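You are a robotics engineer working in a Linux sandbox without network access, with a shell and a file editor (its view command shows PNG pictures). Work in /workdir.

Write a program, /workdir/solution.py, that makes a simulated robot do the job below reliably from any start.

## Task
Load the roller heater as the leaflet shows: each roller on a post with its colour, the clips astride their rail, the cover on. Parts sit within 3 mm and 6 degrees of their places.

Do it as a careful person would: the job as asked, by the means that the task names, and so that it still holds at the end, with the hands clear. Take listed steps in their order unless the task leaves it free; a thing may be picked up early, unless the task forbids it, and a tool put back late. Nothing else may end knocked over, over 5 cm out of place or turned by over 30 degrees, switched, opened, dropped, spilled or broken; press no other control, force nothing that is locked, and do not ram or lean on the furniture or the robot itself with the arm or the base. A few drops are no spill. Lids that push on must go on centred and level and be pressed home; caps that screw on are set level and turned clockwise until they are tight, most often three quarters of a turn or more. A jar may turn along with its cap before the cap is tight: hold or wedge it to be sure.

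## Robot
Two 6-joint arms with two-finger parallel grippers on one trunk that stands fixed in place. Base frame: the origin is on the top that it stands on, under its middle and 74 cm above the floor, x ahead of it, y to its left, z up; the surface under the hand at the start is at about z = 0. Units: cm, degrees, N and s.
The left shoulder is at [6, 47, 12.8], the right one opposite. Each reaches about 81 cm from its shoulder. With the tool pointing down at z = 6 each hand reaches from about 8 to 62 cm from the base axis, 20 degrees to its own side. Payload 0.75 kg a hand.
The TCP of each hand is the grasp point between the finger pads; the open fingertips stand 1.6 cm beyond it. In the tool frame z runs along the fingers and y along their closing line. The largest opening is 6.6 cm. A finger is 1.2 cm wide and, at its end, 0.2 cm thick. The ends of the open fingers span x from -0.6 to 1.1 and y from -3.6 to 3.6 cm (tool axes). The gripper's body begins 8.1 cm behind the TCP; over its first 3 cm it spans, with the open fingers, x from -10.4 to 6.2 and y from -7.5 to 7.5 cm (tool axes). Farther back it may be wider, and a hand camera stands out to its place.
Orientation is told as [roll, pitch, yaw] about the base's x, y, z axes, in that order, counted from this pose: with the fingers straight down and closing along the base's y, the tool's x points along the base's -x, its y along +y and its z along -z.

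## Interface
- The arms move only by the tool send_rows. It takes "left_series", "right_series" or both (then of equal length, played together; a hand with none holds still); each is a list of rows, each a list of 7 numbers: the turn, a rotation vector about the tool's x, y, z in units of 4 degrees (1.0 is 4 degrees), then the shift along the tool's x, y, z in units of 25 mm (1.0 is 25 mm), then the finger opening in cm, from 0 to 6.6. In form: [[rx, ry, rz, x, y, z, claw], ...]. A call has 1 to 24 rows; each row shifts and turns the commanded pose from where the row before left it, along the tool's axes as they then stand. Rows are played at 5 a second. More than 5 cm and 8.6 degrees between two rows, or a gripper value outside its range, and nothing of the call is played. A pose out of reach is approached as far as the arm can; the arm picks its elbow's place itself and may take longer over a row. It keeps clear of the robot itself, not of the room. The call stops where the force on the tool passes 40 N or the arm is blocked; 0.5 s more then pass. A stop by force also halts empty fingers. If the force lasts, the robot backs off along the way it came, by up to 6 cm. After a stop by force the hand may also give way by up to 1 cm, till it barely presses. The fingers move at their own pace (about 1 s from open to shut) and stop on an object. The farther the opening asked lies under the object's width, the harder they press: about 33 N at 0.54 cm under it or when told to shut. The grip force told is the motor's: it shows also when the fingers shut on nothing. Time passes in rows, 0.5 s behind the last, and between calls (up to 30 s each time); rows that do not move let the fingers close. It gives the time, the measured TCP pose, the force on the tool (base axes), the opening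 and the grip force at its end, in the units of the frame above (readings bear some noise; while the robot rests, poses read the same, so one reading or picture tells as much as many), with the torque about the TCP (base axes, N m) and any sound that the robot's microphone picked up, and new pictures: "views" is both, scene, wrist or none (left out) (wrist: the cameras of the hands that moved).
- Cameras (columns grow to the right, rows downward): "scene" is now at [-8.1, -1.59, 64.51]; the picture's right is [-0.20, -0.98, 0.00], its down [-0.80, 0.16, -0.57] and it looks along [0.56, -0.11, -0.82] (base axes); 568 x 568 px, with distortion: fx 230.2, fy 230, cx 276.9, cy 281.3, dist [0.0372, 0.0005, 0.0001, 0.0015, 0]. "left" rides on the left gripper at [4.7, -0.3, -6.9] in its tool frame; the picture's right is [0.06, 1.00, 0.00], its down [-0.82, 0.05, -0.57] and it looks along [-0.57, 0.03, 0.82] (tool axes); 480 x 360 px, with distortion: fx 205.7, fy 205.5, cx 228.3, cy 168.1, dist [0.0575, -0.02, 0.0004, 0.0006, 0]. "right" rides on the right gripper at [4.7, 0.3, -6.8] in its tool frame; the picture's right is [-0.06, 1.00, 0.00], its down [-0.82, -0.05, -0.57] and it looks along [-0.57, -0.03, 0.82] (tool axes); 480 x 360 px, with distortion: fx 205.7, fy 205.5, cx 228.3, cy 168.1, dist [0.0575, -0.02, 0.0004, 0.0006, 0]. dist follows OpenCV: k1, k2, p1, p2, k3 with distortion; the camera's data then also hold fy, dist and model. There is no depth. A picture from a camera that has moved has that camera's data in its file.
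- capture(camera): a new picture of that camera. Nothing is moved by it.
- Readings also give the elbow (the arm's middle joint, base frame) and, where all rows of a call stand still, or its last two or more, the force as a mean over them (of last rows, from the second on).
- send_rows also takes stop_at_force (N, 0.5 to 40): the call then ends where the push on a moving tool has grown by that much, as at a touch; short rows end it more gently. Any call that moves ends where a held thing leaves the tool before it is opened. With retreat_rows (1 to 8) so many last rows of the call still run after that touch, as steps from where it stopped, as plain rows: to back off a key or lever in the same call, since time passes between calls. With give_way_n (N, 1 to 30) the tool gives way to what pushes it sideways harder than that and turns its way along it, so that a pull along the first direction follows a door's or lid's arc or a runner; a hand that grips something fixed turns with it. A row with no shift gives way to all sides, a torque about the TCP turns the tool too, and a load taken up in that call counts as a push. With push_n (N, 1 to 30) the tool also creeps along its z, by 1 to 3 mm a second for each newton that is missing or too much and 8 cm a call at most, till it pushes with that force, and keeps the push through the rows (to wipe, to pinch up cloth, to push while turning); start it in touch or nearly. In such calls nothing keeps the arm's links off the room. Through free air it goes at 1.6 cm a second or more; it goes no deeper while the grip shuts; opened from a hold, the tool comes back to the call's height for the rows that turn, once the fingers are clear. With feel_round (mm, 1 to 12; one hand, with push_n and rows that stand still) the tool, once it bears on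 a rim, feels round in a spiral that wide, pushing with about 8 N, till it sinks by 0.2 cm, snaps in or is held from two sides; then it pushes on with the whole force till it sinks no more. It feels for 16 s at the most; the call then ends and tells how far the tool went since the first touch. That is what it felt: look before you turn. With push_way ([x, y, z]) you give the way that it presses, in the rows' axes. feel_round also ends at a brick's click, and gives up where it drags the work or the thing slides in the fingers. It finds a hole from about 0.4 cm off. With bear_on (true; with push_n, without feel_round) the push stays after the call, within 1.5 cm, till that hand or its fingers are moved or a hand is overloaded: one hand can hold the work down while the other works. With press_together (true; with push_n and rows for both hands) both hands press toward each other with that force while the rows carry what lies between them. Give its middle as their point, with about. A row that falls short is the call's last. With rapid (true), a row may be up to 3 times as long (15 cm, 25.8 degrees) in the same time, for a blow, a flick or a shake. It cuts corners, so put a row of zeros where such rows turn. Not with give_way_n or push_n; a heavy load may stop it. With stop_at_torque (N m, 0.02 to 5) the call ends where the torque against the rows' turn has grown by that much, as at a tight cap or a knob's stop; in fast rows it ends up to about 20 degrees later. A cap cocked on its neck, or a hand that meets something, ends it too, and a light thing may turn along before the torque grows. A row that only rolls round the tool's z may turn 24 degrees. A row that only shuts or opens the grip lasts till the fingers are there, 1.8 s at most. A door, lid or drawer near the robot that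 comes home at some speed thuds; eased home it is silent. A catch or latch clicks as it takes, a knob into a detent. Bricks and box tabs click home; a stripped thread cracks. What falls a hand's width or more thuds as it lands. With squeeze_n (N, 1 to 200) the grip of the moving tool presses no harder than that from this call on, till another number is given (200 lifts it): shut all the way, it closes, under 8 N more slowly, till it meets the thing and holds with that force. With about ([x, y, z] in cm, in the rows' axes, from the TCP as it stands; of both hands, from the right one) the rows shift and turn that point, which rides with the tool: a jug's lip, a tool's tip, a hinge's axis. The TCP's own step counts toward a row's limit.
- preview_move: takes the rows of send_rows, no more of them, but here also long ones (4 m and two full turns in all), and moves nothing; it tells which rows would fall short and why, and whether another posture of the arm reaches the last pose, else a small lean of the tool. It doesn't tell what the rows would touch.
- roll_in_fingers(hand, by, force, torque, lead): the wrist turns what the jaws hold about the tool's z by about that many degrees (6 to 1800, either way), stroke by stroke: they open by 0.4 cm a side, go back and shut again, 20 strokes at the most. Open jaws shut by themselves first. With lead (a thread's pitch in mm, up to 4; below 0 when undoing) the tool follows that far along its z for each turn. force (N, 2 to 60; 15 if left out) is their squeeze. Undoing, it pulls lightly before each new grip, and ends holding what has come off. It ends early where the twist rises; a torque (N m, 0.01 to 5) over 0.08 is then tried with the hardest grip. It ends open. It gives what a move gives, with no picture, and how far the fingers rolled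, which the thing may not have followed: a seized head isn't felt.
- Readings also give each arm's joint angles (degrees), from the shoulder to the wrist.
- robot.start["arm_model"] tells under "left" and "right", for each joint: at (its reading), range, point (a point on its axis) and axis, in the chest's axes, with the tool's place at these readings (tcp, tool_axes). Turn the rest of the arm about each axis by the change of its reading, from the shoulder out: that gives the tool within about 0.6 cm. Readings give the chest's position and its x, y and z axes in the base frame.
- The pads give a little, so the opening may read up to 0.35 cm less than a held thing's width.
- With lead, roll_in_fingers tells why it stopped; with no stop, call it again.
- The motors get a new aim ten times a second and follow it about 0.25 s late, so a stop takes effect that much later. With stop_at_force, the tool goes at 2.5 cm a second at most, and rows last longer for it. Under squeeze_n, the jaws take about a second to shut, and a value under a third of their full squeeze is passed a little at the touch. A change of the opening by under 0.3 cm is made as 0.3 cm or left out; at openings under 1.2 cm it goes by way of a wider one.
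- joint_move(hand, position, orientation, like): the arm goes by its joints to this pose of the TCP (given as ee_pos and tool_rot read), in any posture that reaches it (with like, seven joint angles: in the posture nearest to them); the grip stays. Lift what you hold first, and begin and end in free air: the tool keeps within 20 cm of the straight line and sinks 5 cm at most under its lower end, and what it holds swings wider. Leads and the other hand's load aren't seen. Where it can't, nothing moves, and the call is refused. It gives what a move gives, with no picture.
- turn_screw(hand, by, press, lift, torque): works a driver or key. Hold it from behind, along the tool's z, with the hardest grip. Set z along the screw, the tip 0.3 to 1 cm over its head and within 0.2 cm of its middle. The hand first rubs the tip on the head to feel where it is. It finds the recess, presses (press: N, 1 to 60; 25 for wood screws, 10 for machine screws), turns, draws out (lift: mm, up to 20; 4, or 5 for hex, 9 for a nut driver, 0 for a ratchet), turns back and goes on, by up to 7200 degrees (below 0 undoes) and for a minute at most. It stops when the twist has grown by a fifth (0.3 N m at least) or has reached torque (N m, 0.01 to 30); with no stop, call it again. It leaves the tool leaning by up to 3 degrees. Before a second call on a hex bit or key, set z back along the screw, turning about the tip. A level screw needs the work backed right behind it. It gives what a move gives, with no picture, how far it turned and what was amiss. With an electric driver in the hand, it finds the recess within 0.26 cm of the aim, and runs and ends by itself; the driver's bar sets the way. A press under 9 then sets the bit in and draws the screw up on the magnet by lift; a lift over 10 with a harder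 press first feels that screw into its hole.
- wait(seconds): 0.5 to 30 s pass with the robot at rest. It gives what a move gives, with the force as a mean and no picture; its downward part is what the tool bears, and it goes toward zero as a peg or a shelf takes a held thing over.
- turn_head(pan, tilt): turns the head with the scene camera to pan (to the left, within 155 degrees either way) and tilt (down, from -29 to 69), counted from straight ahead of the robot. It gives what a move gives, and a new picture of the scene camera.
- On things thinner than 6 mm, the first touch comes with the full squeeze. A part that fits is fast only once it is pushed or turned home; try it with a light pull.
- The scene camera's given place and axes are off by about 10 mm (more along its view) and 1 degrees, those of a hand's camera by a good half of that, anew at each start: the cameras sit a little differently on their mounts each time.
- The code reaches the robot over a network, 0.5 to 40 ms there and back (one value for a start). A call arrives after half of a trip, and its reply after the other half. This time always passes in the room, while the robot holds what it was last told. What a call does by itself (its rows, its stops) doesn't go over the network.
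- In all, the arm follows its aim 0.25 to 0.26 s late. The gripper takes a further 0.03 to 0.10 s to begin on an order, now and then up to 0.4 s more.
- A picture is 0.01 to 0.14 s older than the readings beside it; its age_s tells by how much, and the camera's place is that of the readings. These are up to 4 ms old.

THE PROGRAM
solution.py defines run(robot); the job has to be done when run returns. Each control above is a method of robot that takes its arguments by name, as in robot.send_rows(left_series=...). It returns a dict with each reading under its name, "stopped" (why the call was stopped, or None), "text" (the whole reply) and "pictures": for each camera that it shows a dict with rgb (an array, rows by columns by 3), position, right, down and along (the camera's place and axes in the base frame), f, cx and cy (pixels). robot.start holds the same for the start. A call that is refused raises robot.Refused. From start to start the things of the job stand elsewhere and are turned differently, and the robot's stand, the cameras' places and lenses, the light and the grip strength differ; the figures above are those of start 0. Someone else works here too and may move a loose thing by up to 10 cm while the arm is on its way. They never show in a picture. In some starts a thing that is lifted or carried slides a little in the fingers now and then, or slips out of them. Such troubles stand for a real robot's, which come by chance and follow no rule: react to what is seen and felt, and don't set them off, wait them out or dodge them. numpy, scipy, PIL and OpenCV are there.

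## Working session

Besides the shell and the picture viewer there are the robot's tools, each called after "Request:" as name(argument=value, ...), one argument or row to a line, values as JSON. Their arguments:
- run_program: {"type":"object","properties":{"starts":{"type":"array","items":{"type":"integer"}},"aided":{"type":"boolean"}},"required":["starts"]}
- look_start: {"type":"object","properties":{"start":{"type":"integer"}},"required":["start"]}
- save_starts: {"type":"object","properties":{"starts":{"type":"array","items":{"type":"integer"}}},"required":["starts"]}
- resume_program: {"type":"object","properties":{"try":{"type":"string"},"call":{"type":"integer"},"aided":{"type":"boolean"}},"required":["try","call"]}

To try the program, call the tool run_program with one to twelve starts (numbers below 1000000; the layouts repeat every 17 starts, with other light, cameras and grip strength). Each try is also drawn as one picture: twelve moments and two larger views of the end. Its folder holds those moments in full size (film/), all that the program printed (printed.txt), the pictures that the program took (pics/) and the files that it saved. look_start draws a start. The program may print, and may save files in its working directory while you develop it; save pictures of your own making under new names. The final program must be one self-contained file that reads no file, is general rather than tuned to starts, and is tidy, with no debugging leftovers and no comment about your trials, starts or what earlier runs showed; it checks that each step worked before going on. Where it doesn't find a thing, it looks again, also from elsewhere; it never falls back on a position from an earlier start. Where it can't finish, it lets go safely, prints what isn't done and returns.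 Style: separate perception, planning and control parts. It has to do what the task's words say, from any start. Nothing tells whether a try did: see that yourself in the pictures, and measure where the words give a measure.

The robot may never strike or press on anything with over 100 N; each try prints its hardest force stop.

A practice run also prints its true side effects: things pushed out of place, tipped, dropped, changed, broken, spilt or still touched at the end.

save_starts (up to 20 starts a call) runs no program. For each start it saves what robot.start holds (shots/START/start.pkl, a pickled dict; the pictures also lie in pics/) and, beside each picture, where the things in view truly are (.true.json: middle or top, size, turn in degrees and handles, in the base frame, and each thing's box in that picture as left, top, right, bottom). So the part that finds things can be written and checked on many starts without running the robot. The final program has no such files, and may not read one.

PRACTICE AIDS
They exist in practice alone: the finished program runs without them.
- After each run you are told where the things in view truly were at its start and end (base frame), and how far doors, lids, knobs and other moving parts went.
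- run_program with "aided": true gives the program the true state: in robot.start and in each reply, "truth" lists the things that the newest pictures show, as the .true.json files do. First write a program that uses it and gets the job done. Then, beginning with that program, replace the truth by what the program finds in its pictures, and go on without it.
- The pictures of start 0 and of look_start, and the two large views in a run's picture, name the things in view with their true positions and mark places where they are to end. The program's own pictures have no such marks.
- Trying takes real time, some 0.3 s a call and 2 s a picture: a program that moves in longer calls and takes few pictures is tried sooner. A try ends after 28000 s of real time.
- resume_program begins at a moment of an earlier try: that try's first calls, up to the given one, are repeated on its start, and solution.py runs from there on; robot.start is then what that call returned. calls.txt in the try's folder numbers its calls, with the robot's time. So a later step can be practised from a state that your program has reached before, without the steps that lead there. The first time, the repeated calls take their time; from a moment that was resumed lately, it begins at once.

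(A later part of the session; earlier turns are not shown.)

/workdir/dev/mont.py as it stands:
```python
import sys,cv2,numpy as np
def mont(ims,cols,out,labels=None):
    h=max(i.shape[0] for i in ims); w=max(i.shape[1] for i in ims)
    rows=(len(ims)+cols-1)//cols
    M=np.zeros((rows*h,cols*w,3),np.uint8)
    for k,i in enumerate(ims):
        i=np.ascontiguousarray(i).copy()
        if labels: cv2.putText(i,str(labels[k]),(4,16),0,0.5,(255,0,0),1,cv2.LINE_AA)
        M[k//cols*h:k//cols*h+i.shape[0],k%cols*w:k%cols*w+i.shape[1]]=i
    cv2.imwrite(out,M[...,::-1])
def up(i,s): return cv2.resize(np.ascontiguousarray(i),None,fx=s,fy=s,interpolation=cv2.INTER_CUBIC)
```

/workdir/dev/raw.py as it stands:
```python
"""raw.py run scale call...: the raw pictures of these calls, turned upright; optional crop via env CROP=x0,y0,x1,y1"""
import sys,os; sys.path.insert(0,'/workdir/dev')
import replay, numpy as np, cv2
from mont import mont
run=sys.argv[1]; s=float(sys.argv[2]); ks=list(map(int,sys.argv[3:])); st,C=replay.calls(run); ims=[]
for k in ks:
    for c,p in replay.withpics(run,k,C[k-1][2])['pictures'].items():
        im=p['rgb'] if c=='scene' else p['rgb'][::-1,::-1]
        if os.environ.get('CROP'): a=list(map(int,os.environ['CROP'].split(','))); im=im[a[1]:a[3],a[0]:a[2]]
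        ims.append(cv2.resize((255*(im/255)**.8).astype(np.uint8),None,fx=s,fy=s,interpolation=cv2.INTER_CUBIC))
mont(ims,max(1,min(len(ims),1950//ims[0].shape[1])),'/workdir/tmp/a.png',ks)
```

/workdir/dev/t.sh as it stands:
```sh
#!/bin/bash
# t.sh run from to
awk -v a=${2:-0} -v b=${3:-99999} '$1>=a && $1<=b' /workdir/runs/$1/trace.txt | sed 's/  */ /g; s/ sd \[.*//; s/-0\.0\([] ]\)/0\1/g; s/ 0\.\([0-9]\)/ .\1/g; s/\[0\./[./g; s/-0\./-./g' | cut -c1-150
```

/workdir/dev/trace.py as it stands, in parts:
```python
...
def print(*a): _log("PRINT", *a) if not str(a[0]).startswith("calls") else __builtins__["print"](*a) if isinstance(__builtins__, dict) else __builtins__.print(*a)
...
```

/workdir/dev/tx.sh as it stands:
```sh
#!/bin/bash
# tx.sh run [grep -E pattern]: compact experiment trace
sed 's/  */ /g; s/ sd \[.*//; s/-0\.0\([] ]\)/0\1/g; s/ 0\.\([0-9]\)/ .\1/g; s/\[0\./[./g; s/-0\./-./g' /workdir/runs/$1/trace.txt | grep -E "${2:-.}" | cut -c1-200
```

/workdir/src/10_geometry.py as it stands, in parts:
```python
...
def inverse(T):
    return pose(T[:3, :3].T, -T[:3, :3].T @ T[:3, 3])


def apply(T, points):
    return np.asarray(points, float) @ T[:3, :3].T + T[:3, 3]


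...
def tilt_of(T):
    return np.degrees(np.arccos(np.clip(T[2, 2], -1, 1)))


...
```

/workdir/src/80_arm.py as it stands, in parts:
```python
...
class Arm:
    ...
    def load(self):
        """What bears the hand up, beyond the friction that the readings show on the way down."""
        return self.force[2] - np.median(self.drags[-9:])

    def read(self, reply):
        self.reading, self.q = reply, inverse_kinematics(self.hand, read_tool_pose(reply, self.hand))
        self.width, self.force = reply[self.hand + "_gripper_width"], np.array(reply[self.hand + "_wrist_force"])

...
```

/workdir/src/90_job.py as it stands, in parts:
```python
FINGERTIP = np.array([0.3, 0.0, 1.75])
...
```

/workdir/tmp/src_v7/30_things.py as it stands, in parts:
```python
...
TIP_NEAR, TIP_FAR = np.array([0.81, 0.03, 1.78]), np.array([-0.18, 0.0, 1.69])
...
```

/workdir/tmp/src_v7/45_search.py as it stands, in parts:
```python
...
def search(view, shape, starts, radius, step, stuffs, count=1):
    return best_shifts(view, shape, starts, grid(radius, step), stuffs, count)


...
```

View /workdir/runs/036_start78/film.png

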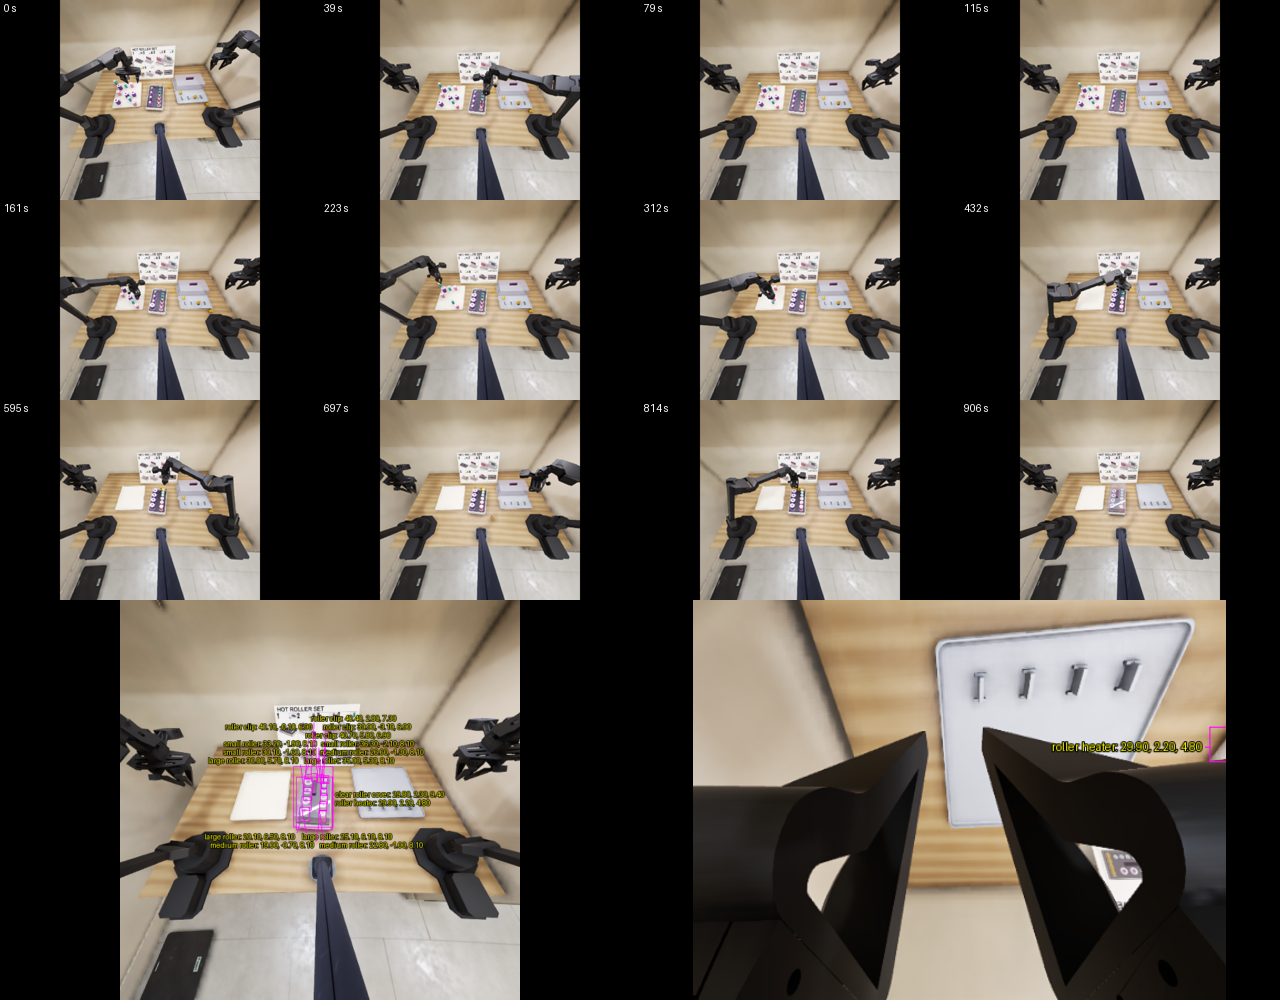

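```bash
cd /workdir && dev/t.sh 036_start78 27 132 | cut -c1-165
```

```text
 27 go r [14.26 -9.43 14.84] miss [-.7 0 -.3] [.07 -.10 -.34] b0.0 F [1 0 -8] w 4.12
 27 PLAN ('left', 'clip', '[14.0 -9.8 1.8]', 'grasp', 2, 'pitch 16', 'slot', 12, '[10.4 1.5 5.0]', 'tilt 0', 'cost 3.0')
 27 PARK
 29 go r [24.14 -44.99 26.01] miss [.0 .7 -.4] [-.14 -.01 -.01] b0.0 F [2 2 -7] w 4.12
 29 PICK
 31 go l [11.49 -7.31 16.09] miss [.4 -.2 .1] [.06 .00 -.31] b0.0 F [-0 21 -6] w 3.43
 32 find clip 133/159 s0.70 at [13.82 -9.69 -.09] yaw -134.5 tilt .1 d [-.1 -.1 .0][.11 -.21 .09]
 33 go l [13.83 -9.62 16.30] miss [.3 .0 -.1] [-.00 -.07 -.43] b0.0 F [-3 24 -8] w 3.43
 34 go l [13.94 -9.79 11.14] miss [.3 -.2 -.1] [-.11 .11 -.21] b0.2 F [-0 -5 5] w 3.43
 35 go l [14.02 -9.56 8.71] miss [.3 .1 -.1] [-.20 -.12 -.10] b0.2 F [1 -5 6] w 3.43
 36 go l [13.84 -9.65 7.43] miss [-.1 0 0] [-.02 -.04 .09] b0.7 F [0 -4 5] w 3.43
 37 go l [13.80 -9.68 6.68] miss [-.2 -.1 -.1] [.02 -.01 .05] b0.6 F [0 -5 5] w 3.43
 38 go l [13.79 -9.71 6.06] miss [-.1 -.1 -.1] [.04 .02 -.02] b0.5 F [0 -4 5] w 3.43
 39 find clip 117/134 s0.79 at [13.83 -9.69 -.06] yaw -133.2 tilt .1 d [-.1 -.1 1.4][.00 .01 .04]
 40 go l [13.75 -9.69 5.03] miss [.5 .2 .3] [.08 -.00 .01] b0.4 F [0 -4 6] w 3.43
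 41 go l [13.77 -9.58 3.89] miss [-.6 .2 0] [.06 -.11 .44] b0.8 F [0 21 -2] w 3.43
 42 fingers .0 -> 1.69
 43 go l [13.69 -9.75 13.33] miss [.3 -.3 .4] [.15 .06 .19] b0.3 F [-2 26 -9] w 1.69
 43 PLAN ('left', 'clip', 'held', 'grasp', 0, 'pitch 16', 'slot', 12, '[10.4 1.5 5.0]', 'tilt 0', 'cost 2.6')
 43 SEAT
 44 go l [41.24 1.76 13.94] miss [.3 .6 -.5] [-.19 .02 -.44] b0.0 F [0 -0 4] w 1.69
 45 held clip 46/55 s0.57 at [41.22 1.63 13.74] yaw 172.7 tilt .3 d [-.1 -.4 .2][.02 .13 -.17]
 45 fit heater 116/119 s0.00 at [30.53 1.75 .01] yaw -8.0 tilt .1 d [0 .1 -.2][-.02 .02 .01]
 45 AIM foot in seat [-.19 .13 8.75] sidestep [.00 .00 .00]
 46 go l [41.10 1.64 11.18] miss [.3 .2 .2] [-.05 .14 -.16] b0.0 L[-.03 -.37 .20] F [16 -19 4] w 1.69
 47 go l [41.05 1.73 10.02] miss [.3 .2 .1] [-.01 .05 -.15] b0.1 L[-.01 .32 .20] F [3 -4 5] w 1.69
 48 go l [41.13 1.67 9.21] miss [.2 .2 .1] [-.08 .11 .10] b0.4 L[.01 .08 .20] F [-16 17 -5] w 1.69
 49 go l [41.11 1.80 8.61] miss [-.1 0 -.3] [-.07 -.02 -.10] b0.3 L[.02 -.35 -.40] F [-15 16 -6] w 1.69
 50 held clip 47/51 s0.65 at [41.12 1.80 8.64] yaw 172.0 tilt 2.4 d [.7 .3 -.2][-.00 .00 .02]
 50 fit heater 29/29 s0.00 at [30.53 1.76 -.00] yaw -8.1 tilt .0 d [0 .0 -.1][-.00 .01 -.00]
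 50 AIM foot in seat [-.08 -.03 3.65] sidestep [.00 .00 .00]
 51 go l [41.01 1.81 8.54] miss [-.2 -.1 .1] [.03 -.03 .10] b0.2 L[-.03 -.04 .02] F [-9 9 -3] w 1.69
 52 go l [41.08 1.74 8.34] miss [.2 .3 0] [-.04 .04 -.15] b0.2 L[-.03 .18 -.00] F [3 -3 6] w 1.69
 53 go l [41.04 1.79 7.84] miss [-.1 0 .0] [-.01 -.02 .15] b0.3 L[-.01 .02 .02] F [-14 17 -5] w 1.69
 54 go l [41.08 1.72 7.67] miss [.2 .2 .1] [-.05 .05 -.18] b0.2 L[-.03 -.07 .04] F [-9 8 -0] w 1.69
 55 go l [41.06 1.80 7.30] miss [0 -.1 .0] [-.02 -.02 .02] b0.3 L[.07 -.12 .06] F [-4 4 1] w 1.69
 56 go l [41.11 1.73 7.13] miss [.2 .1 -.2] [-.07 .05 -.18] b0.3 L[.05 -.18 -.13] F [3 -4 5] w 1.69
 57 go l [41.04 1.87 6.86] miss [-.2 -.3 -.2] [-.00 -.10 .27] b0.1 L[.08 .14 -.12] F [10 -11 3] w 1.69
 58 go l [41.01 1.86 6.81] miss [0 .0 .0] [.03 -.08 -.20] b0.2 L[.02 .05 .01] F [-14 16 -1] w 1.69
 59 go l [41.07 1.79 6.78] miss [.1 .1 .0] [-.03 -.02 -.22] b0.2 P1.3 L[.02 -.03 .02] F [-12 16 2] w 1.68
 60 go l [41.12 1.69 6.73] miss [.2 .2 -.1] [-.08 .08 -.20] b0.2 P2.8 L[-.00 -.15 -.10] F [-7 9 3] w 1.68
 61 go l [41.01 1.70 6.68] miss [.2 .2 .1] [.03 .07 -.20] b0.2 P4.1 L[-.08 -.04 .04] F [5 -5 15] w 1.67
 62 go l [40.97 1.71 6.48] miss [.2 .2 .1] [.07 .06 -.05] b0.2 P5.5 L[-.11 .44 .11] F [10 -11 15] w 1.67
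 63 go l [40.97 1.73 6.47] miss [-.1 .0 .3] [.07 .05 -.18] b0.2 P5.8 L[-.10 -.43 .11] F [-12 13 4] w 1.67
 64 go l [41.00 1.74 6.14] miss [.1 -.2 0] [.04 .03 .15] b0.2 P7.0 L[.04 .17 .07] F [10 -14 14] w 1.67
 64 pressed to 26 N, left -.15 miss [.04 .03] push 6 max 7
 65 go l [41.00 1.74 6.12] miss [.3 .0 .0] [.04 .03 -.23] b0.2 P6.0 L[.04 .20 .08] F [-5 4 9] w 1.67
 66 go l [41.01 1.75 6.10] miss [-.2 .2 .1] [.02 .02 -.23] b0.2 P7.5 L[-.14 -.40 -.19] F [-13 13 6] w 1.67
 67 go l [40.99 1.79 5.96] miss [-.2 .1 .2] [.04 -.02 -.11] b0.2 P9.1 L[-.09 -.17 .04] F [6 -10 16] w 1.67
 68 go l [40.99 1.81 5.69] miss [-.1 .2 .1] [.04 -.04 .02] b0.2 P9.8 L[-.08 .35 .07] F [5 -7 16] w 1.67
 69 go l [40.98 1.84 5.46] miss [.0 -.1 -.1] [.05 -.06 -.02] b0.2 P9.7 L[.03 .30 -.00] F [-12 12 8] w 1.67
 69 pressed to 26 N, left .12 miss [.05 -.06] push 10 max 10
 70 go l [41.01 1.79 5.44] miss [.1 -.1 -.1] [.03 -.01 -.23] b0.2 P9.8 L[.04 -.04 -.11] F [-12 10 11] w 1.67
 71 go l [41.00 1.77 5.43] miss [.1 -.1 .1] [.04 .01 -.24] b0.2 P11.4 L[.03 -.14 .07] F [-8 9 13] w 1.67
 72 go l [40.98 1.75 5.40] miss [.1 .1 .2] [.05 .02 -.22] b0.2 P13.0 L[-.07 -.01 .13] F [1 -1 17] w 1.67
 73 go l [40.97 1.66 5.33] miss [.2 .2 .2] [.07 .12 -.18] b0.2 P14.5 L[-.15 .08 .09] F [8 -12 23] w 1.67
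 74 go l [40.96 1.65 5.32] miss [.2 .3 .2] [.08 .13 -.24] b0.2 P15.7 L[-.17 .09 .08] F [-11 8 14] w 1.67
 74 pressed to 16 N, left 1.13 miss [.08 .13] push 17 max 17
 75 go l [41.00 1.61 9.77] miss [0 0 0] [.00 -.01 -.02] b0.1 F [7 -6 0] w 1.67
 76 fingers 2.37 -> 2.37
 77 go l [40.92 1.52 14.55] miss [.0 .1 .1] [.04 -.11 -.05] b0.2 F [-17 19 -8] w 2.37
 77 CHECK_SEATED
 78 fit heater 91/92 s0.00 at [30.52 1.76 -.00] yaw -8.1 tilt .1 d [0 .1 0][-.00 .01 -.00]
 78 fit clip 66/72 s0.50 at [41.07 1.86 5.96] yaw 172.3 tilt 1.4 d [1.0 1.1 .4][-.03 -.08 .97]
 78 SITS 12 [1.0 1.1 .4][-.03 -.08 .97]
 79 go l [41.00 1.95 12.92] miss [-.3 -.1 .2] [.07 -.09 -.13] b-.1 F [18 -20 4] w 2.37
 80 go l [41.02 1.93 11.68] miss [.2 .3 -.2] [.06 -.07 -.21] b0.1 F [13 -14 4] w 2.37
 81 go l [41.09 1.87 10.41] miss [-.2 -.2 .2] [-.02 -.02 .50] b0.7 F [-7 6 -0] w 2.37
 82 go l [41.12 1.83 9.82] miss [-.1 -.1 .1] [-.05 .02 -.05] b0.4 F [13 -15 2] w 2.37
 83 fingers .0 -> 1.76
 84 go l [41.14 2.02 6.28] miss [-.5 0 -.1] [-.05 -.20 .50] b0.3 F [-16 21 -8] w 1.76
 85 go l [41.15 1.96 6.50] miss [.2 -.2 .0] [-.05 -.14 .48] b0.3 P0.0 F [-15 18 -8] w 1.75
 86 go l [41.25 1.92 6.74] miss [-.1 .1 -.2] [-.16 -.10 .44] b0.3 P0.0 F [-15 19 -9] w 1.74
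 87 go l [41.31 1.84 6.95] miss [.0 .3 -.2] [-.21 -.02 .43] b0.3 P0.0 F [-14 19 -8] w 1.72
 88 go l [41.33 1.85 7.09] miss [-.2 .0 .1] [-.24 -.03 .49] b0.3 P0.0 F [-15 19 -9] w 1.72
 89 go l [41.23 1.76 7.44] miss [.4 .2 -.1] [-.13 .06 .33] b0.3 P0.0 F [-14 19 -9] w 1.72
 90 go l [41.13 1.98 7.54] miss [-.3 .0 0] [-.04 -.16 .51] b0.3 P0.0 F [-14 20 -8] w 1.74
 91 go l [40.67 1.39 8.44] miss [.7 .1 .5] [.42 .43 -.20] b0.3 P0.0 F [-16 18 -5] w 1.74
 92 go l [40.85 1.28 12.71] miss [-.1 .2 -.2] [-.19 .02 .02] b0.2 F [7 -8 3] w 1.74
 93 go l [40.79 1.36 13.46] miss [.0 .1 .2] [-.11 .03 .06] b0.3 F [-17 19 -9] w 1.74
 93 PLAN ('left', 'clip', 'held', 'grasp', 0, 'pitch 16', 'slot', 12, '[10.4 1.5 5.0]', 'tilt 0', 'cost 2.6')
 93 SEAT
 94 go l [41.27 1.72 13.63] miss [.5 .4 .0] [-.23 .05 -.13] b0.0 F [-17 20 -9] w 1.74
 95 held clip 49/68 s0.75 at [41.01 2.35 13.08] yaw 172.2 tilt 3.7 d [-3.1 -3.1 .3][.39 -.56 -.56]
 95 fit heater NONE
 95 find heater 111/115 s0.00 at [30.19 2.47 -.04] yaw -4.9 tilt .0 d [0 .0 3.2][-.43 .66 -.04]
 95 AIM foot in seat [-.39 .66 8.13] sidestep [.00 -.03 .00]
 96 go l [40.92 2.92 10.99] miss [.2 .5 .0] [-.23 .12 -.28] b0.0 L[.00 -.68 -.00] F [15 -16 4] w 1.74
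 97 go l [40.69 3.00 9.79] miss [.3 .3 .1] [-.00 .04 -.03] b0.1 L[-.01 .55 .27] F [-2 1 3] w 1.74
 98 go l [40.66 3.00 9.16] miss [.1 -.1 0] [.02 .04 -.07] b0.3 L[-.01 -.13 -.07] F [-13 15 -4] w 1.74
 99 go l [40.68 3.02 8.36] miss [-.1 -.2 0] [.00 .02 .10] b0.3 L[.02 -.23 -.02] F [-9 9 -2] w 1.74
 100 held clip 39/59 s0.82 at [40.63 3.18 8.33] yaw 174.0 tilt 3.2 d [-4.1 -2.1 -1.0][.06 -.14 -.01]
 100 fit heater 27/28 s0.00 at [30.20 2.49 -.02] yaw -4.9 tilt .0 d [.0 .0 0][.00 .01 -.02]
 100 AIM foot in seat [.06 -.12 3.36] sidestep [.00 -.03 .00]
 101 go l [40.63 3.12 8.25] miss [-.2 -.2 .0] [.05 -.07 .08] b0.1 L[.01 -.02 -.01] F [-3 3 2] w 1.75
 102 go l [40.67 3.06 8.25] miss [0 -.1 0] [.02 -.01 .00] b0.1 L[.00 -.04 -.03] F [0 0 3] w 1.75
 103 go l [40.71 3.00 7.97] miss [.2 .1 .0] [-.02 .05 -.07] b0.1 L[-.01 .09 .06] F [-1 2 2] w 1.75
 104 go l [40.69 2.99 7.76] miss [.2 .0 .0] [-.01 .06 -.14] b0.1 L[.03 -.07 .08] F [-4 3 2] w 1.75
 105 go l [40.80 3.09 7.51] miss [0 .4 .1] [-.12 -.05 -.10] b0.2 L[.00 .03 .08] F [2 -2 6] w 1.75
 106 go l [40.78 3.07 7.46] miss [.0 .3 .1] [-.10 -.03 .05] b0.3 L[.00 .23 .15] F [1 -0 4] w 1.75
 107 go l [40.69 3.13 7.38] miss [-.4 -.2 0] [-.00 -.09 .07] b0.3 L[-.00 -.41 -.19] F [-13 14 -3] w 1.75
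 108 go l [40.76 3.06 7.11] miss [-.2 -.1 -.4] [-.07 -.01 .27] b0 L[-.01 .04 -.45] F [14 -14 2] w 1.75
 109 go l [40.65 3.03 6.97] miss [.1 .0 .1] [.04 .02 -.04] b0.1 L[-.02 .09 .06] F [-6 6 0] w 1.75
 110 go l [40.66 3.03 6.92] miss [.2 .1 .3] [.03 .02 -.20] b0.2 L[.01 .07 .32] F [-7 7 1] w 1.75
 111 go l [40.70 3.05 6.91] miss [.2 .2 -.1] [-.02 .00 -.24] b0.2 P1.3 L[.00 .23 -.02] F [-3 6 5] w 1.75
 112 go l [40.70 3.05 6.90] miss [.1 .2 0] [-.01 .00 -.24] b0.2 P3.0 L[-.00 .01 -.05] F [-8 8 4] w 1.74
 113 go l [40.69 3.03 6.90] miss [.1 .3 -.1] [-.00 .01 -.25] b0.2 P4.6 L[-.09 .00 -.20] F [-10 11 4] w 1.74
 114 go l [40.68 3.04 6.90] miss [-.1 .2 0] [.01 .00 -.25] b0.2 P6.3 L[-.09 -.20 -.23] F [-9 10 5] w 1.74
 115 go l [40.70 2.96 6.80] miss [.3 0 -.1] [-.01 .09 -.14] b0.2 P8.0 L[.06 -.08 .05] F [6 -7 15] w 1.74
 116 go l [40.69 2.97 6.75] miss [.3 .1 .2] [-.01 .08 -.20] b0.2 P8.9 L[.02 -.05 .28] F [4 -4 13] w 1.74
 117 go l [40.69 3.08 6.52] miss [-.2 .3 .1] [-.01 -.03 -.02] b0.2 P10.3 L[-.11 .13 -.06] F [8 -9 15] w 1.74
 118 go l [40.73 3.18 6.18] miss [-.3 .1 .1] [-.04 -.13 .10] b0.2 P10.4 L[.01 .17 .09] F [-4 4 10] w 1.74
 118 pressed to 26 N, left -.10 miss [-.04 -.13] push 10 max 10
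 119 go l [40.71 3.13 5.87] miss [0 -.3 .0] [-.02 -.08 .06] b0.2 P9.8 L[.16 -.07 .18] F [-6 7 9] w 1.74
 120 go l [40.79 3.02 5.79] miss [.3 .1 0] [-.11 .03 -.17] b0.2 P9.3 L[.12 -.14 .13] F [5 -5 14] w 1.74
 121 go l [40.77 3.07 5.46] miss [-.1 .4 .0] [-.09 -.02 .07] b0.2 P10.5 L[-.05 .22 .00] F [9 -10 15] w 1.74
 122 go l [40.70 3.17 5.00] miss [-.3 .0 .0] [-.02 -.12 .33] b0.2 P10.0 L[.01 .33 .04] F [-6 5 6] w 1.74
 122 pressed to 26 N, left -.33 miss [-.02 -.12] push 8 max 10
 123 go l [40.68 3.15 4.96] miss [-.2 -.1 .2] [.00 -.10 -.21] b0.2 P7.8 L[.04 -.38 .05] F [-11 15 8] w 1.74
 124 go l [40.72 3.06 4.89] miss [.2 -.1 0] [-.03 -.01 -.17] b0.2 P9.2 L[.11 -.11 .11] F [10 -8 21] w 1.74
 125 go l [40.72 3.05 4.88] miss [.2 .2 -.2] [-.04 -.01 -.25] b0.2 P10.4 L[.04 .16 -.10] F [5 -3 19] w 1.74
 126 go l [40.74 3.06 4.89] miss [.1 .3 -.2] [-.05 -.01 -.25] b0.2 P12.1 L[-.00 .13 -.21] F [1 0 18] w 1.74
 127 go l [40.74 3.06 4.89] miss [.2 .3 .2] [-.06 -.01 -.25] b0.2 P13.9 L[.00 .14 .18] F [-4 7 14] w 1.74
 128 go l [40.73 3.06 4.89] miss [.0 .2 .1] [-.04 -.01 -.25] b0.2 P15.6 L[.01 -.17 .08] F [1 0 19] w 1.74
 128 pressed to 16 N, left .71 miss [-.04 -.01] push 17 max 17
 129 go l [40.93 2.41 9.79] miss [.0 .0 -.1] [-.01 -.01 -.01] b0 F [3 -2 -0] w 1.74
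 130 fingers 2.44 -> 2.44
 131 go l [41.09 2.13 14.60] miss [.3 .4 -.3] [-.12 -.01 -.10] b-.2 F [-1 2 -7] w 2.44
 131 CHECK_SEATED
 132 fit heater 86/86 s0.00 at [30.18 2.48 -.01] yaw -4.8 tilt .1 d [.0 .1 .1][-.01 -.01 -.01]
 132 fit clip 57/74 s0.57 at [40.79 3.25 5.52] yaw 175.8 tilt 1.1 d [.2 1.2 .6][-.10 -.15 .55]
 132 SITS 12 [.2 1.2 .6][-.10 -.15 .55]
 132 PLAN ('right', 'cover', '[44.0 -31.9 9.6]', 'grasp', 3, 'pitch 24', 'slot', 14, '[.0 .0 4.3]', 'tilt 0', 'cost 3.0')
 132 PARK
```

```bash
cd /workdir && cat dev/replay.py; ls runs/036_start78/pics | head -50 | tr '\n' ' '
```

```text
"""replay a run offline: R=Replay(run); R.go() runs the current sources against the logged replies"""
import pickle,glob,numpy as np,cv2,os
class End(BaseException): pass
def calls(run):
    start,C=pickle.load(open(f'/workdir/runs/{run}/calls.pkl','rb')); return start,C
import functools
@functools.lru_cache(None)
def numbers(run):
    have=sorted({int(os.path.basename(f).split('_')[0]) for f in glob.glob(f'/workdir/runs/{run}/pics/*.png')})
    ks=[k+1 for k,(n,kw,r) in enumerate(calls(run)[1]) if not isinstance(r,str) and r['pictures']]
    return dict(zip(ks[::-1],have[::-1]))
def withpics(run,k,rep):
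    k=numbers(run).get(k,0)
    if not k and not glob.glob(f'/workdir/runs/{run}/pics/000_*.png'): return rep
    rep=dict(rep); rep['pictures']={c:{**p,'rgb':np.ascontiguousarray(cv2.imread(f'/workdir/runs/{run}/pics/{k:03d}_{c}.png')[...,::-1])} for c,p in rep['pictures'].items()}; return rep
class Fake:
    class Refused(Exception): pass
    def __init__(s,run,upto=None):
        s.run=run; st,s.C=calls(run); s.start=withpics(run,0,st); s.k=0; s.upto=upto or len(s.C)
    def __getattr__(s,name):
        def call(**kw):
            if s.k>=s.upto: raise End
            n,k,rep=s.C[s.k]; s.k+=1
            if n!=name: print('diverged at',s.k); raise End
            if isinstance(rep,str): raise s.Refused(rep)
            return withpics(s.run,s.k,rep)
        return call
def replay(run,upto=None,patch=None):
    """runs the run's own solution.py; returns its globals (with _FITS and JOB)"""
    G={'_KEEP':True}; exec(compile(open(f'/workdir/runs/{run}/solution.py').read(),'sol','exec'),G)
    G['_wrap'](G['Job'],'__init__',lambda o,s,*a: G.__setitem__('JOB',s))
    G['_VIEWS']={}
    G['_wrap'](G['Arm'],'look',lambda o,s: G['_VIEWS'].__setitem__(len(G['_CALLS']),(o,s.tool,s.width,s.hand)))
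    if patch: patch(G)
    try: G['run'](Fake(run,upto))
    except End: pass
    return G
631_right.json 631_right.png 639_right.json 639_right.png 648_right.json 648_right.png 665_left.json 665_left.png 672_left.json 672_left.png 678_left.json 678_left.png 683_left.json 683_left.png 712_left.json 712_left.png 730_left.json 730_left.png 735_left.json 735_left.png 768_left.json 768_left.png 771_right.json 771_right.png 777_right.json 777_right.png 788_right.json 788_right.png 791_right.json 791_right.png 793_right.json 793_right.png 795_right.json 795_right.png 797_right.json 797_right.png 802_right.json 802_right.png 809_right.json 809_right.png 815_right.json 815_right.png 825_right.json 825_right.png 
```

```bash
cd /workdir && CROP=140,80,360,300 python3 dev/raw.py 036_start78 2.8 39 50 78 95 100 132
```

```text
(no output)
```

View /workdir/tmp/a.png

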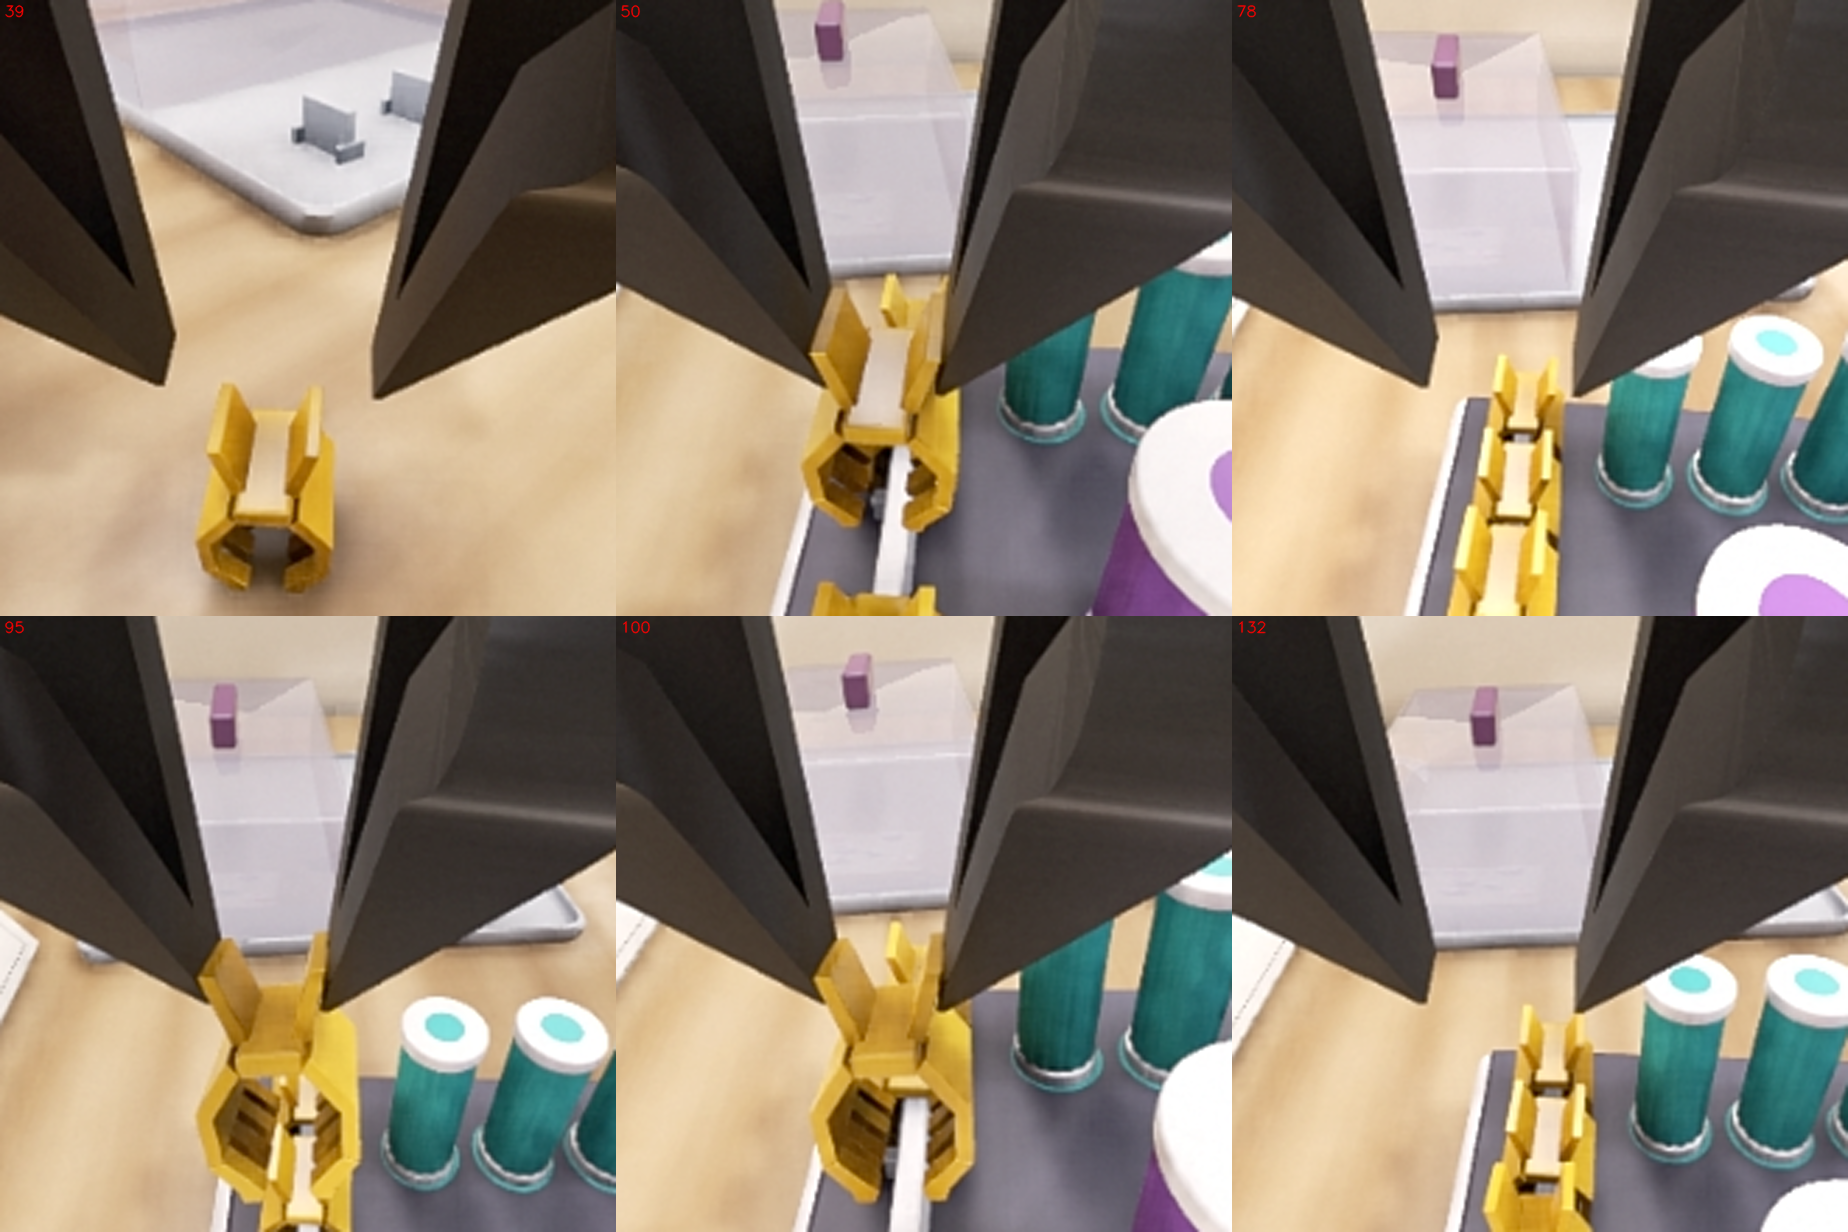

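```bash
cd /workdir && cat > tmp/h4.py <<'E'
import sys,re; sys.path.insert(0,'/workdir/dev')
from load import *
out=[]
for r in (81,77,82,68,76,78):
    L=open(f'/workdir/runs/033_start{r}/trace.txt').read().split('\n')
    for call,slot,hand,T,g,w,push in pickle.load(open(f'/workdir/tmp/h1_033_start{r}.pkl','rb')):
        if push<1: continue
        zs=[float(re.search(r'at \[(.*?)\]',l).group(1).split()[2]) for l in L if re.search('(fit|find) heater \d',l) and int(l.split()[0])<=call][-2:]
        s=[l for l in L if 'SITS' in l and int(l.split()[0])>call][0]
        tips=apply(T,[TIP_NEAR,TIP_FAR])[:,2]; v=float(s.split()[-1].strip(']'))
        print(r,slot,hand[0],'push %2.0f'%push,'tip %.2f %.2f mid %.2f'%(*tips,apply(T,FINGERTIP)[2]),'heater z',zs,'foot %.2f'%((T@inverse(g))[2,3]-5),'pitch %.0f'%(180-tilt_of(T)),'v',v)
        if tips.min()<7.5: out.append((tips.min(),apply(T,FINGERTIP)[2],*zs,push,180-tilt_of(T),v))
o=np.array(out); print(o.mean(0),o.std(0)); print(np.corrcoef(o.T)[:2]); print((o[:,0]-o[:,3]).std(),(o[:,0]-.5*o[:,3]).std(),(o[:,0]-o[:,2]).std(), (o[:,0]-o[:,3]).mean())
E
python3 tmp/h4.py 2>&1 | grep -v Warn; for r in 68 76 77 78 81 82; do grep -B6 'SITS [0-9] \|SITS 14' runs/033_start$r/trace.txt | grep -c xx >/dev/null; awk '/pressed to/{p=$0} /SITS ([0-9]|14) /{match(p,/left [-0-9.]+/); printf "%.2f/%s ", substr(p,RSTART+5,RLENGTH-5)-0.8, $NF}' runs/033_start$r/trace.txt; echo; done
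```

```text
  zs=[float(re.search(r'at \[(.*?)\]',l).group(1).split()[2]) for l in L if re.search('(fit|find) heater \d',l) and int(l.split()[0])<=call][-2:]
81 10 l push 27 tip 7.95 8.16 mid 8.04 heater z [0.03, 0.03] foot 0.75 pitch 7 v 0.85
81 10 l push 28 tip 7.91 8.12 mid 8.00 heater z [0.06, 0.05] foot 0.61 pitch 7 v 0.61
81 10 l push 29 tip 8.07 8.32 mid 8.18 heater z [0.07, 0.03] foot 0.80 pitch 9 v 0.73
81 10 l push 28 tip 8.02 8.25 mid 8.12 heater z [0.1, 0.18] foot 0.77 pitch 8 v 0.73
81 11 r push 25 tip 7.30 7.63 mid 7.45 heater z [0.09, 0.08] foot 0.01 pitch 14 v 0.12
81 12 r push 18 tip 7.31 7.50 mid 7.39 heater z [0.09, 0.09] foot 0.10 pitch 6 v 0.27
81 13 r push 15 tip 7.26 7.45 mid 7.34 heater z [0.09, 0.11] foot 0.08 pitch 6 v 0.24
77 13 r push 19 tip 7.20 7.28 mid 7.22 heater z [0.04, -0.01] foot -0.06 pitch 1 v 0.14
77 12 r push 23 tip 7.22 7.31 mid 7.25 heater z [0.03, 0.01] foot -0.04 pitch 0 v 0.27
77 10 r push 20 tip 7.28 7.61 mid 7.43 heater z [0.05, -0.01] foot 0.24 pitch 14 v 0.18
77 11 r push 18 tip 7.21 7.69 mid 7.44 heater z [-0.04, -0.02] foot -0.02 pitch 23 v 0.3
82 13 r push 15 tip 7.26 7.61 mid 7.42 heater z [0.07, 0.11] foot -0.00 pitch 15 v 0.1
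82 12 r push 22 tip 7.27 7.62 mid 7.43 heater z [0.09, 0.09] foot 0.01 pitch 15 v 0.19
82 11 r push 19 tip 7.38 7.59 mid 7.47 heater z [0.11, 0.1] foot 0.15 pitch 7 v 0.39
82 10 r push 19 tip 7.31 7.52 mid 7.40 heater z [0.13, 0.05] foot 0.07 pitch 7 v 0.39
68 10 r push 21 tip 7.11 7.19 mid 7.14 heater z [-0.08, -0.05] foot -0.22 pitch 0 v 0.18
68 11 r push 20 tip 7.24 7.37 mid 7.29 heater z [-0.08, -0.09] foot -0.02 pitch 3 v 0.36
68 11 r push 18 tip 7.25 7.47 mid 7.35 heater z [-0.11, -0.05] foot -0.11 pitch 8 v 0.46
68 12 r push 17 tip 7.22 7.26 mid 7.22 heater z [0.01, -0.05] foot -0.08 pitch 3 v 0.55
68 12 r push 21 tip 7.78 7.93 mid 7.84 heater z [-0.07, -0.12] foot -0.15 pitch 4 v 1.07
68 12 r push 14 tip 7.24 7.41 mid 7.31 heater z [-0.09, -0.11] foot -0.07 pitch 5 v 0.16
68 13 r push 15 tip 7.16 7.26 mid 7.19 heater z [-0.07, -0.05] foot 0.03 pitch 1 v 0.22
76 13 r push 27 tip 7.27 7.74 mid 7.50 heater z [0.08, 0.1] foot 0.00 pitch 23 v -0.01
76 12 r push 18 tip 7.39 7.73 mid 7.55 heater z [0.06, 0.02] foot -0.11 pitch 15 v 0.34
76 11 r push 20 tip 7.31 7.51 mid 7.39 heater z [0.09, 0.05] foot -0.04 pitch 7 v 0.17
76 10 r push 18 tip 7.34 7.53 mid 7.42 heater z [0.12, 0.08] foot 0.02 pitch 6 v 0.45
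78 11 r push 16 tip 7.36 7.70 mid 7.52 heater z [0.09, 0.12] foot 0.14 pitch 15 v 0.1
78 10 r push 15 tip 7.35 7.56 mid 7.44 heater z [0.11, 0.11] foot 0.10 pitch 7 v 0.0
78 13 r push 17 tip 7.28 7.74 mid 7.50 heater z [0.07, 0.14] foot 0.07 pitch 22 v 0.05
[ 7.271  7.379  0.04   0.034 18.809  9.289  0.234] [0.067 0.109 0.074 0.073 3.175 7.015 0.145]
[[ 1.     0.838  0.708  0.615 -0.045  0.341  0.012]
 [ 0.838  1.     0.608  0.674  0.081  0.794 -0.247]]
0.061506203973118005 0.05273137270045248 0.054093662234016175 7.236837572029771
-0.12/0.04] -0.10/0.01] -0.10/-0.01] -0.14/0.02] -0.05/0.09] -0.05/0.15] -0.09/0.18] -0.08/-0.08] -0.11/0.04] -0.06/0.22] -0.13/-0.09] 
-0.08/-0.05] -0.07/-0.05] -0.07/-0.02] -0.11/-0.06] -0.01/0.09] -0.03/0.02] -0.04/0.03] -0.13/-0.14] -0.11/-0.08] 0.00/-0.10] -0.14/-0.14] 
-0.07/-0.04] -0.06/0.04] -0.03/-0.02] -0.05/-0.06] 0.01/0.23] 0.06/0.26] -0.05/0.28] -0.08/-0.02] -0.12/0.13] -0.08/0.01] -0.14/-0.14] 
-0.07/0.04] -0.13/-0.04] -0.11/0.01] -0.14/-0.06] 0.02/0.20] -0.09/0.20] -0.02/0.18] -0.10/-0.05] -0.16/0.01] -0.10/-0.04] 
-0.06/-0.04] -0.03/-0.04] -0.02/0.03] -0.05/0.07] -0.02/0.09] 0.00/0.17] 0.02/0.16] -0.05/0.18] -0.03/0.07] -0.08/0.09] -0.11/-0.08] 
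-0.06/0.00] -0.15/-0.06] -0.10/0.04] -0.12/-0.01] -0.08/0.13] -0.03/0.16] -0.01/0.15] -0.11/-0.07] -0.12/-0.04] 0.34/-0.04] -0.10/-0.09] 
```

```bash
cd /workdir && dev/tx.sh 033_start68 'SITS 1[0-3]|fit clip|held clip|pressed|AIM' | sed -n '/SITS 10/,$p' | cut -c1-150; CROP=150,110,340,330 python3 dev/raw.py 033_start68 2.5 $(grep 'SITS 1[0-3]' runs/033_start68/trace.txt | awk '{print $1}')
```

```text
 546 SITS 10 [1.5 -.2 -.3][-.04 .05 .18]
 565 held clip 55/62 s0.56 at [26.23 .83 13.93] yaw -93.2 tilt 5.5 d [5.4 -.1 .1][.01 .19 .12]
 565 AIM foot in seat [-.25 .23 9.01] sidestep [.00 .00 .00]
 570 held clip 62/67 s0.77 at [26.04 .56 8.40] yaw -93.5 tilt 1.4 d [-.9 .0 0][-.01 -.01 .04]
 570 AIM foot in seat [.08 .01 3.48] sidestep [.00 .00 .00]
 584 pressed to 26 N, left .10 miss [.01 .01] push 8 max 8
 590 pressed to 26 N, left -.30 miss [.07 .05] push 9 max 13
 595 pressed to 19 N, left .85 miss [.05 -.02] push 20 max 20
 599 fit clip 90/108 s0.65 at [26.24 .59 5.26] yaw -92.8 tilt 7.0 d [7.1 -.7 .6][-.03 .27 .36]
 599 SITS 11 [7.1 -.7 .6][-.03 .27 .36]
 611 held clip 45/51 s0.89 at [25.64 .64 13.41] yaw -93.4 tilt .2 d [-.3 .2 0][.02 -.41 .06]
 611 AIM foot in seat [-.01 -.48 8.52] sidestep [.00 -.13 .00]
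 616 held clip 58/65 s0.86 at [26.16 .49 8.38] yaw -94.5 tilt 2.8 d [-3.2 -1.0 -1.1][.03 -.02 -.04]
 616 AIM foot in seat [.12 .07 3.42] sidestep [.00 -.13 .00]
 629 pressed to 26 N, left -.24 miss [-.02 .04] push 5 max 7
 635 pressed to 26 N, left -.38 miss [.07 .04] push 8 max 11
 640 pressed to 17 N, left .73 miss [.04 -.03] push 18 max 18
 644 fit clip 68/84 s0.73 at [26.09 .62 5.35] yaw -93.6 tilt 1.8 d [-1.4 -1.1 -.2][-.03 .08 .46]
 644 SITS 11 [-1.4 -1.1 -.2][-.03 .08 .46]
 660 held clip 47/57 s0.76 at [22.99 1.12 14.01] yaw -91.8 tilt 2.3 d [2.3 -1.1 1.9][.01 .06 .21]
 660 AIM foot in seat [-.36 .07 9.01] sidestep [.00 .00 .00]
 665 held clip 55/69 s0.58 at [23.07 .78 8.58] yaw -93.9 tilt 1.8 d [-1.8 -.6 -.7][.02 -.02 -.04]
 665 AIM foot in seat [.04 .10 3.63] sidestep [.00 .00 .00]
 680 pressed to 26 N, left -.05 miss [.02 -.00] push 7 max 9
 684 pressed to 26 N, left .01 miss [.05 .01] push 7 max 9
 690 pressed to 15 N, left .77 miss [.04 -.03] push 17 max 17
 694 fit clip 106/109 s0.75 at [23.22 .78 5.49] yaw -94.4 tilt 6.9 d [6.9 -.7 -1.2][-.03 .30 .55]
 694 SITS 12 [6.9 -.7 -1.2][-.03 .30 .55]
 711 held clip 62/73 s0.77 at [22.71 .80 13.25] yaw -93.2 tilt 3.7 d [-3.9 -.7 .1][.06 -.50 -.42]
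 711 AIM foot in seat [-.09 -.19 8.33] sidestep [.00 -.13 .00]
 716 held clip 62/76 s0.53 at [22.86 .87 8.33] yaw -92.8 tilt 2.7 d [-2.2 0 .2][-.01 -.02 -.08]
 716 AIM foot in seat [-.13 -.07 3.44] sidestep [.00 -.13 .00]
 735 pressed to 26 N, left -.00 miss [.06 -.02] push 9 max 10
 741 pressed to 26 N, left -.35 miss [.11 .09] push 11 max 15
 746 pressed to 21 N, left .76 miss [.15 -.03] push 21 max 21
 750 fit clip 93/102 s0.70 at [23.11 .77 5.98] yaw -92.3 tilt 8.2 d [8.2 -1.2 .7][-.04 .31 1.07]
 750 SITS 12 [8.2 -1.2 .7][-.04 .31 1.07]
 766 held clip 65/77 s0.80 at [22.37 .80 13.64] yaw -92.7 tilt 5.4 d [-5.3 -1.2 .2][.06 -.64 .17]
 766 AIM foot in seat [-.13 -.03 8.73] sidestep [.00 .13 .00]
 771 held clip 59/69 s0.54 at [22.43 .61 8.29] yaw -92.8 tilt 1.2 d [-1.0 -.6 -.1][.02 -.00 -.04]
 771 AIM foot in seat [.11 .01 3.40] sidestep [.00 .13 .00]
 788 pressed to 26 N, left -.06 miss [-.00 .04] push 6 max 7
 792 pressed to 26 N, left .11 miss [.01 .01] push 7 max 7
 797 pressed to 13 N, left .84 miss [-.03 -.01] push 14 max 14
 801 fit clip 86/102 s0.78 at [22.44 .72 5.11] yaw -91.9 tilt .5 d [-.4 0 .4][-.05 -.07 .16]
 801 SITS 12 [-.4 0 .4][-.05 -.07 .16]
 819 held clip 53/59 s0.45 at [19.55 .93 13.92] yaw -92.1 tilt .7 d [-1.1 -.8 .2][.02 -.08 .14]
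 819 AIM foot in seat [-.16 .06 9.00] sidestep [.00 .00 .00]
 824 held clip 62/68 s0.48 at [19.35 .75 8.34] yaw -92.4 tilt 2.0 d [1.2 .2 -.6][-.01 -.02 .17]
 824 AIM foot in seat [.10 -.14 3.39] sidestep [.00 .00 .00]
 839 pressed to 26 N, left -.09 miss [-.01 -.01] push 8 max 9
 843 pressed to 26 N, left -.07 miss [-.02 .00] push 8 max 9
 847 pressed to 15 N, left .88 miss [-.03 -.01] push 15 max 15
 851 fit clip 87/93 s0.83 at [19.47 .81 5.12] yaw -91.7 tilt .6 d [.1 -.5 .3][-.02 -.00 .22]
 851 SITS 13 [.1 -.5 .3][-.02 -.00 .22]
 875 pressed to 7 N, left .08 miss [-.07 -.01] push 0 max 0
 875 pressed to 26 N, left -.17 miss [-.07 -.01] push 0 max 0
 877 pressed to 6 N, left .67 miss [-.06 -.08] push 10 max 10
```

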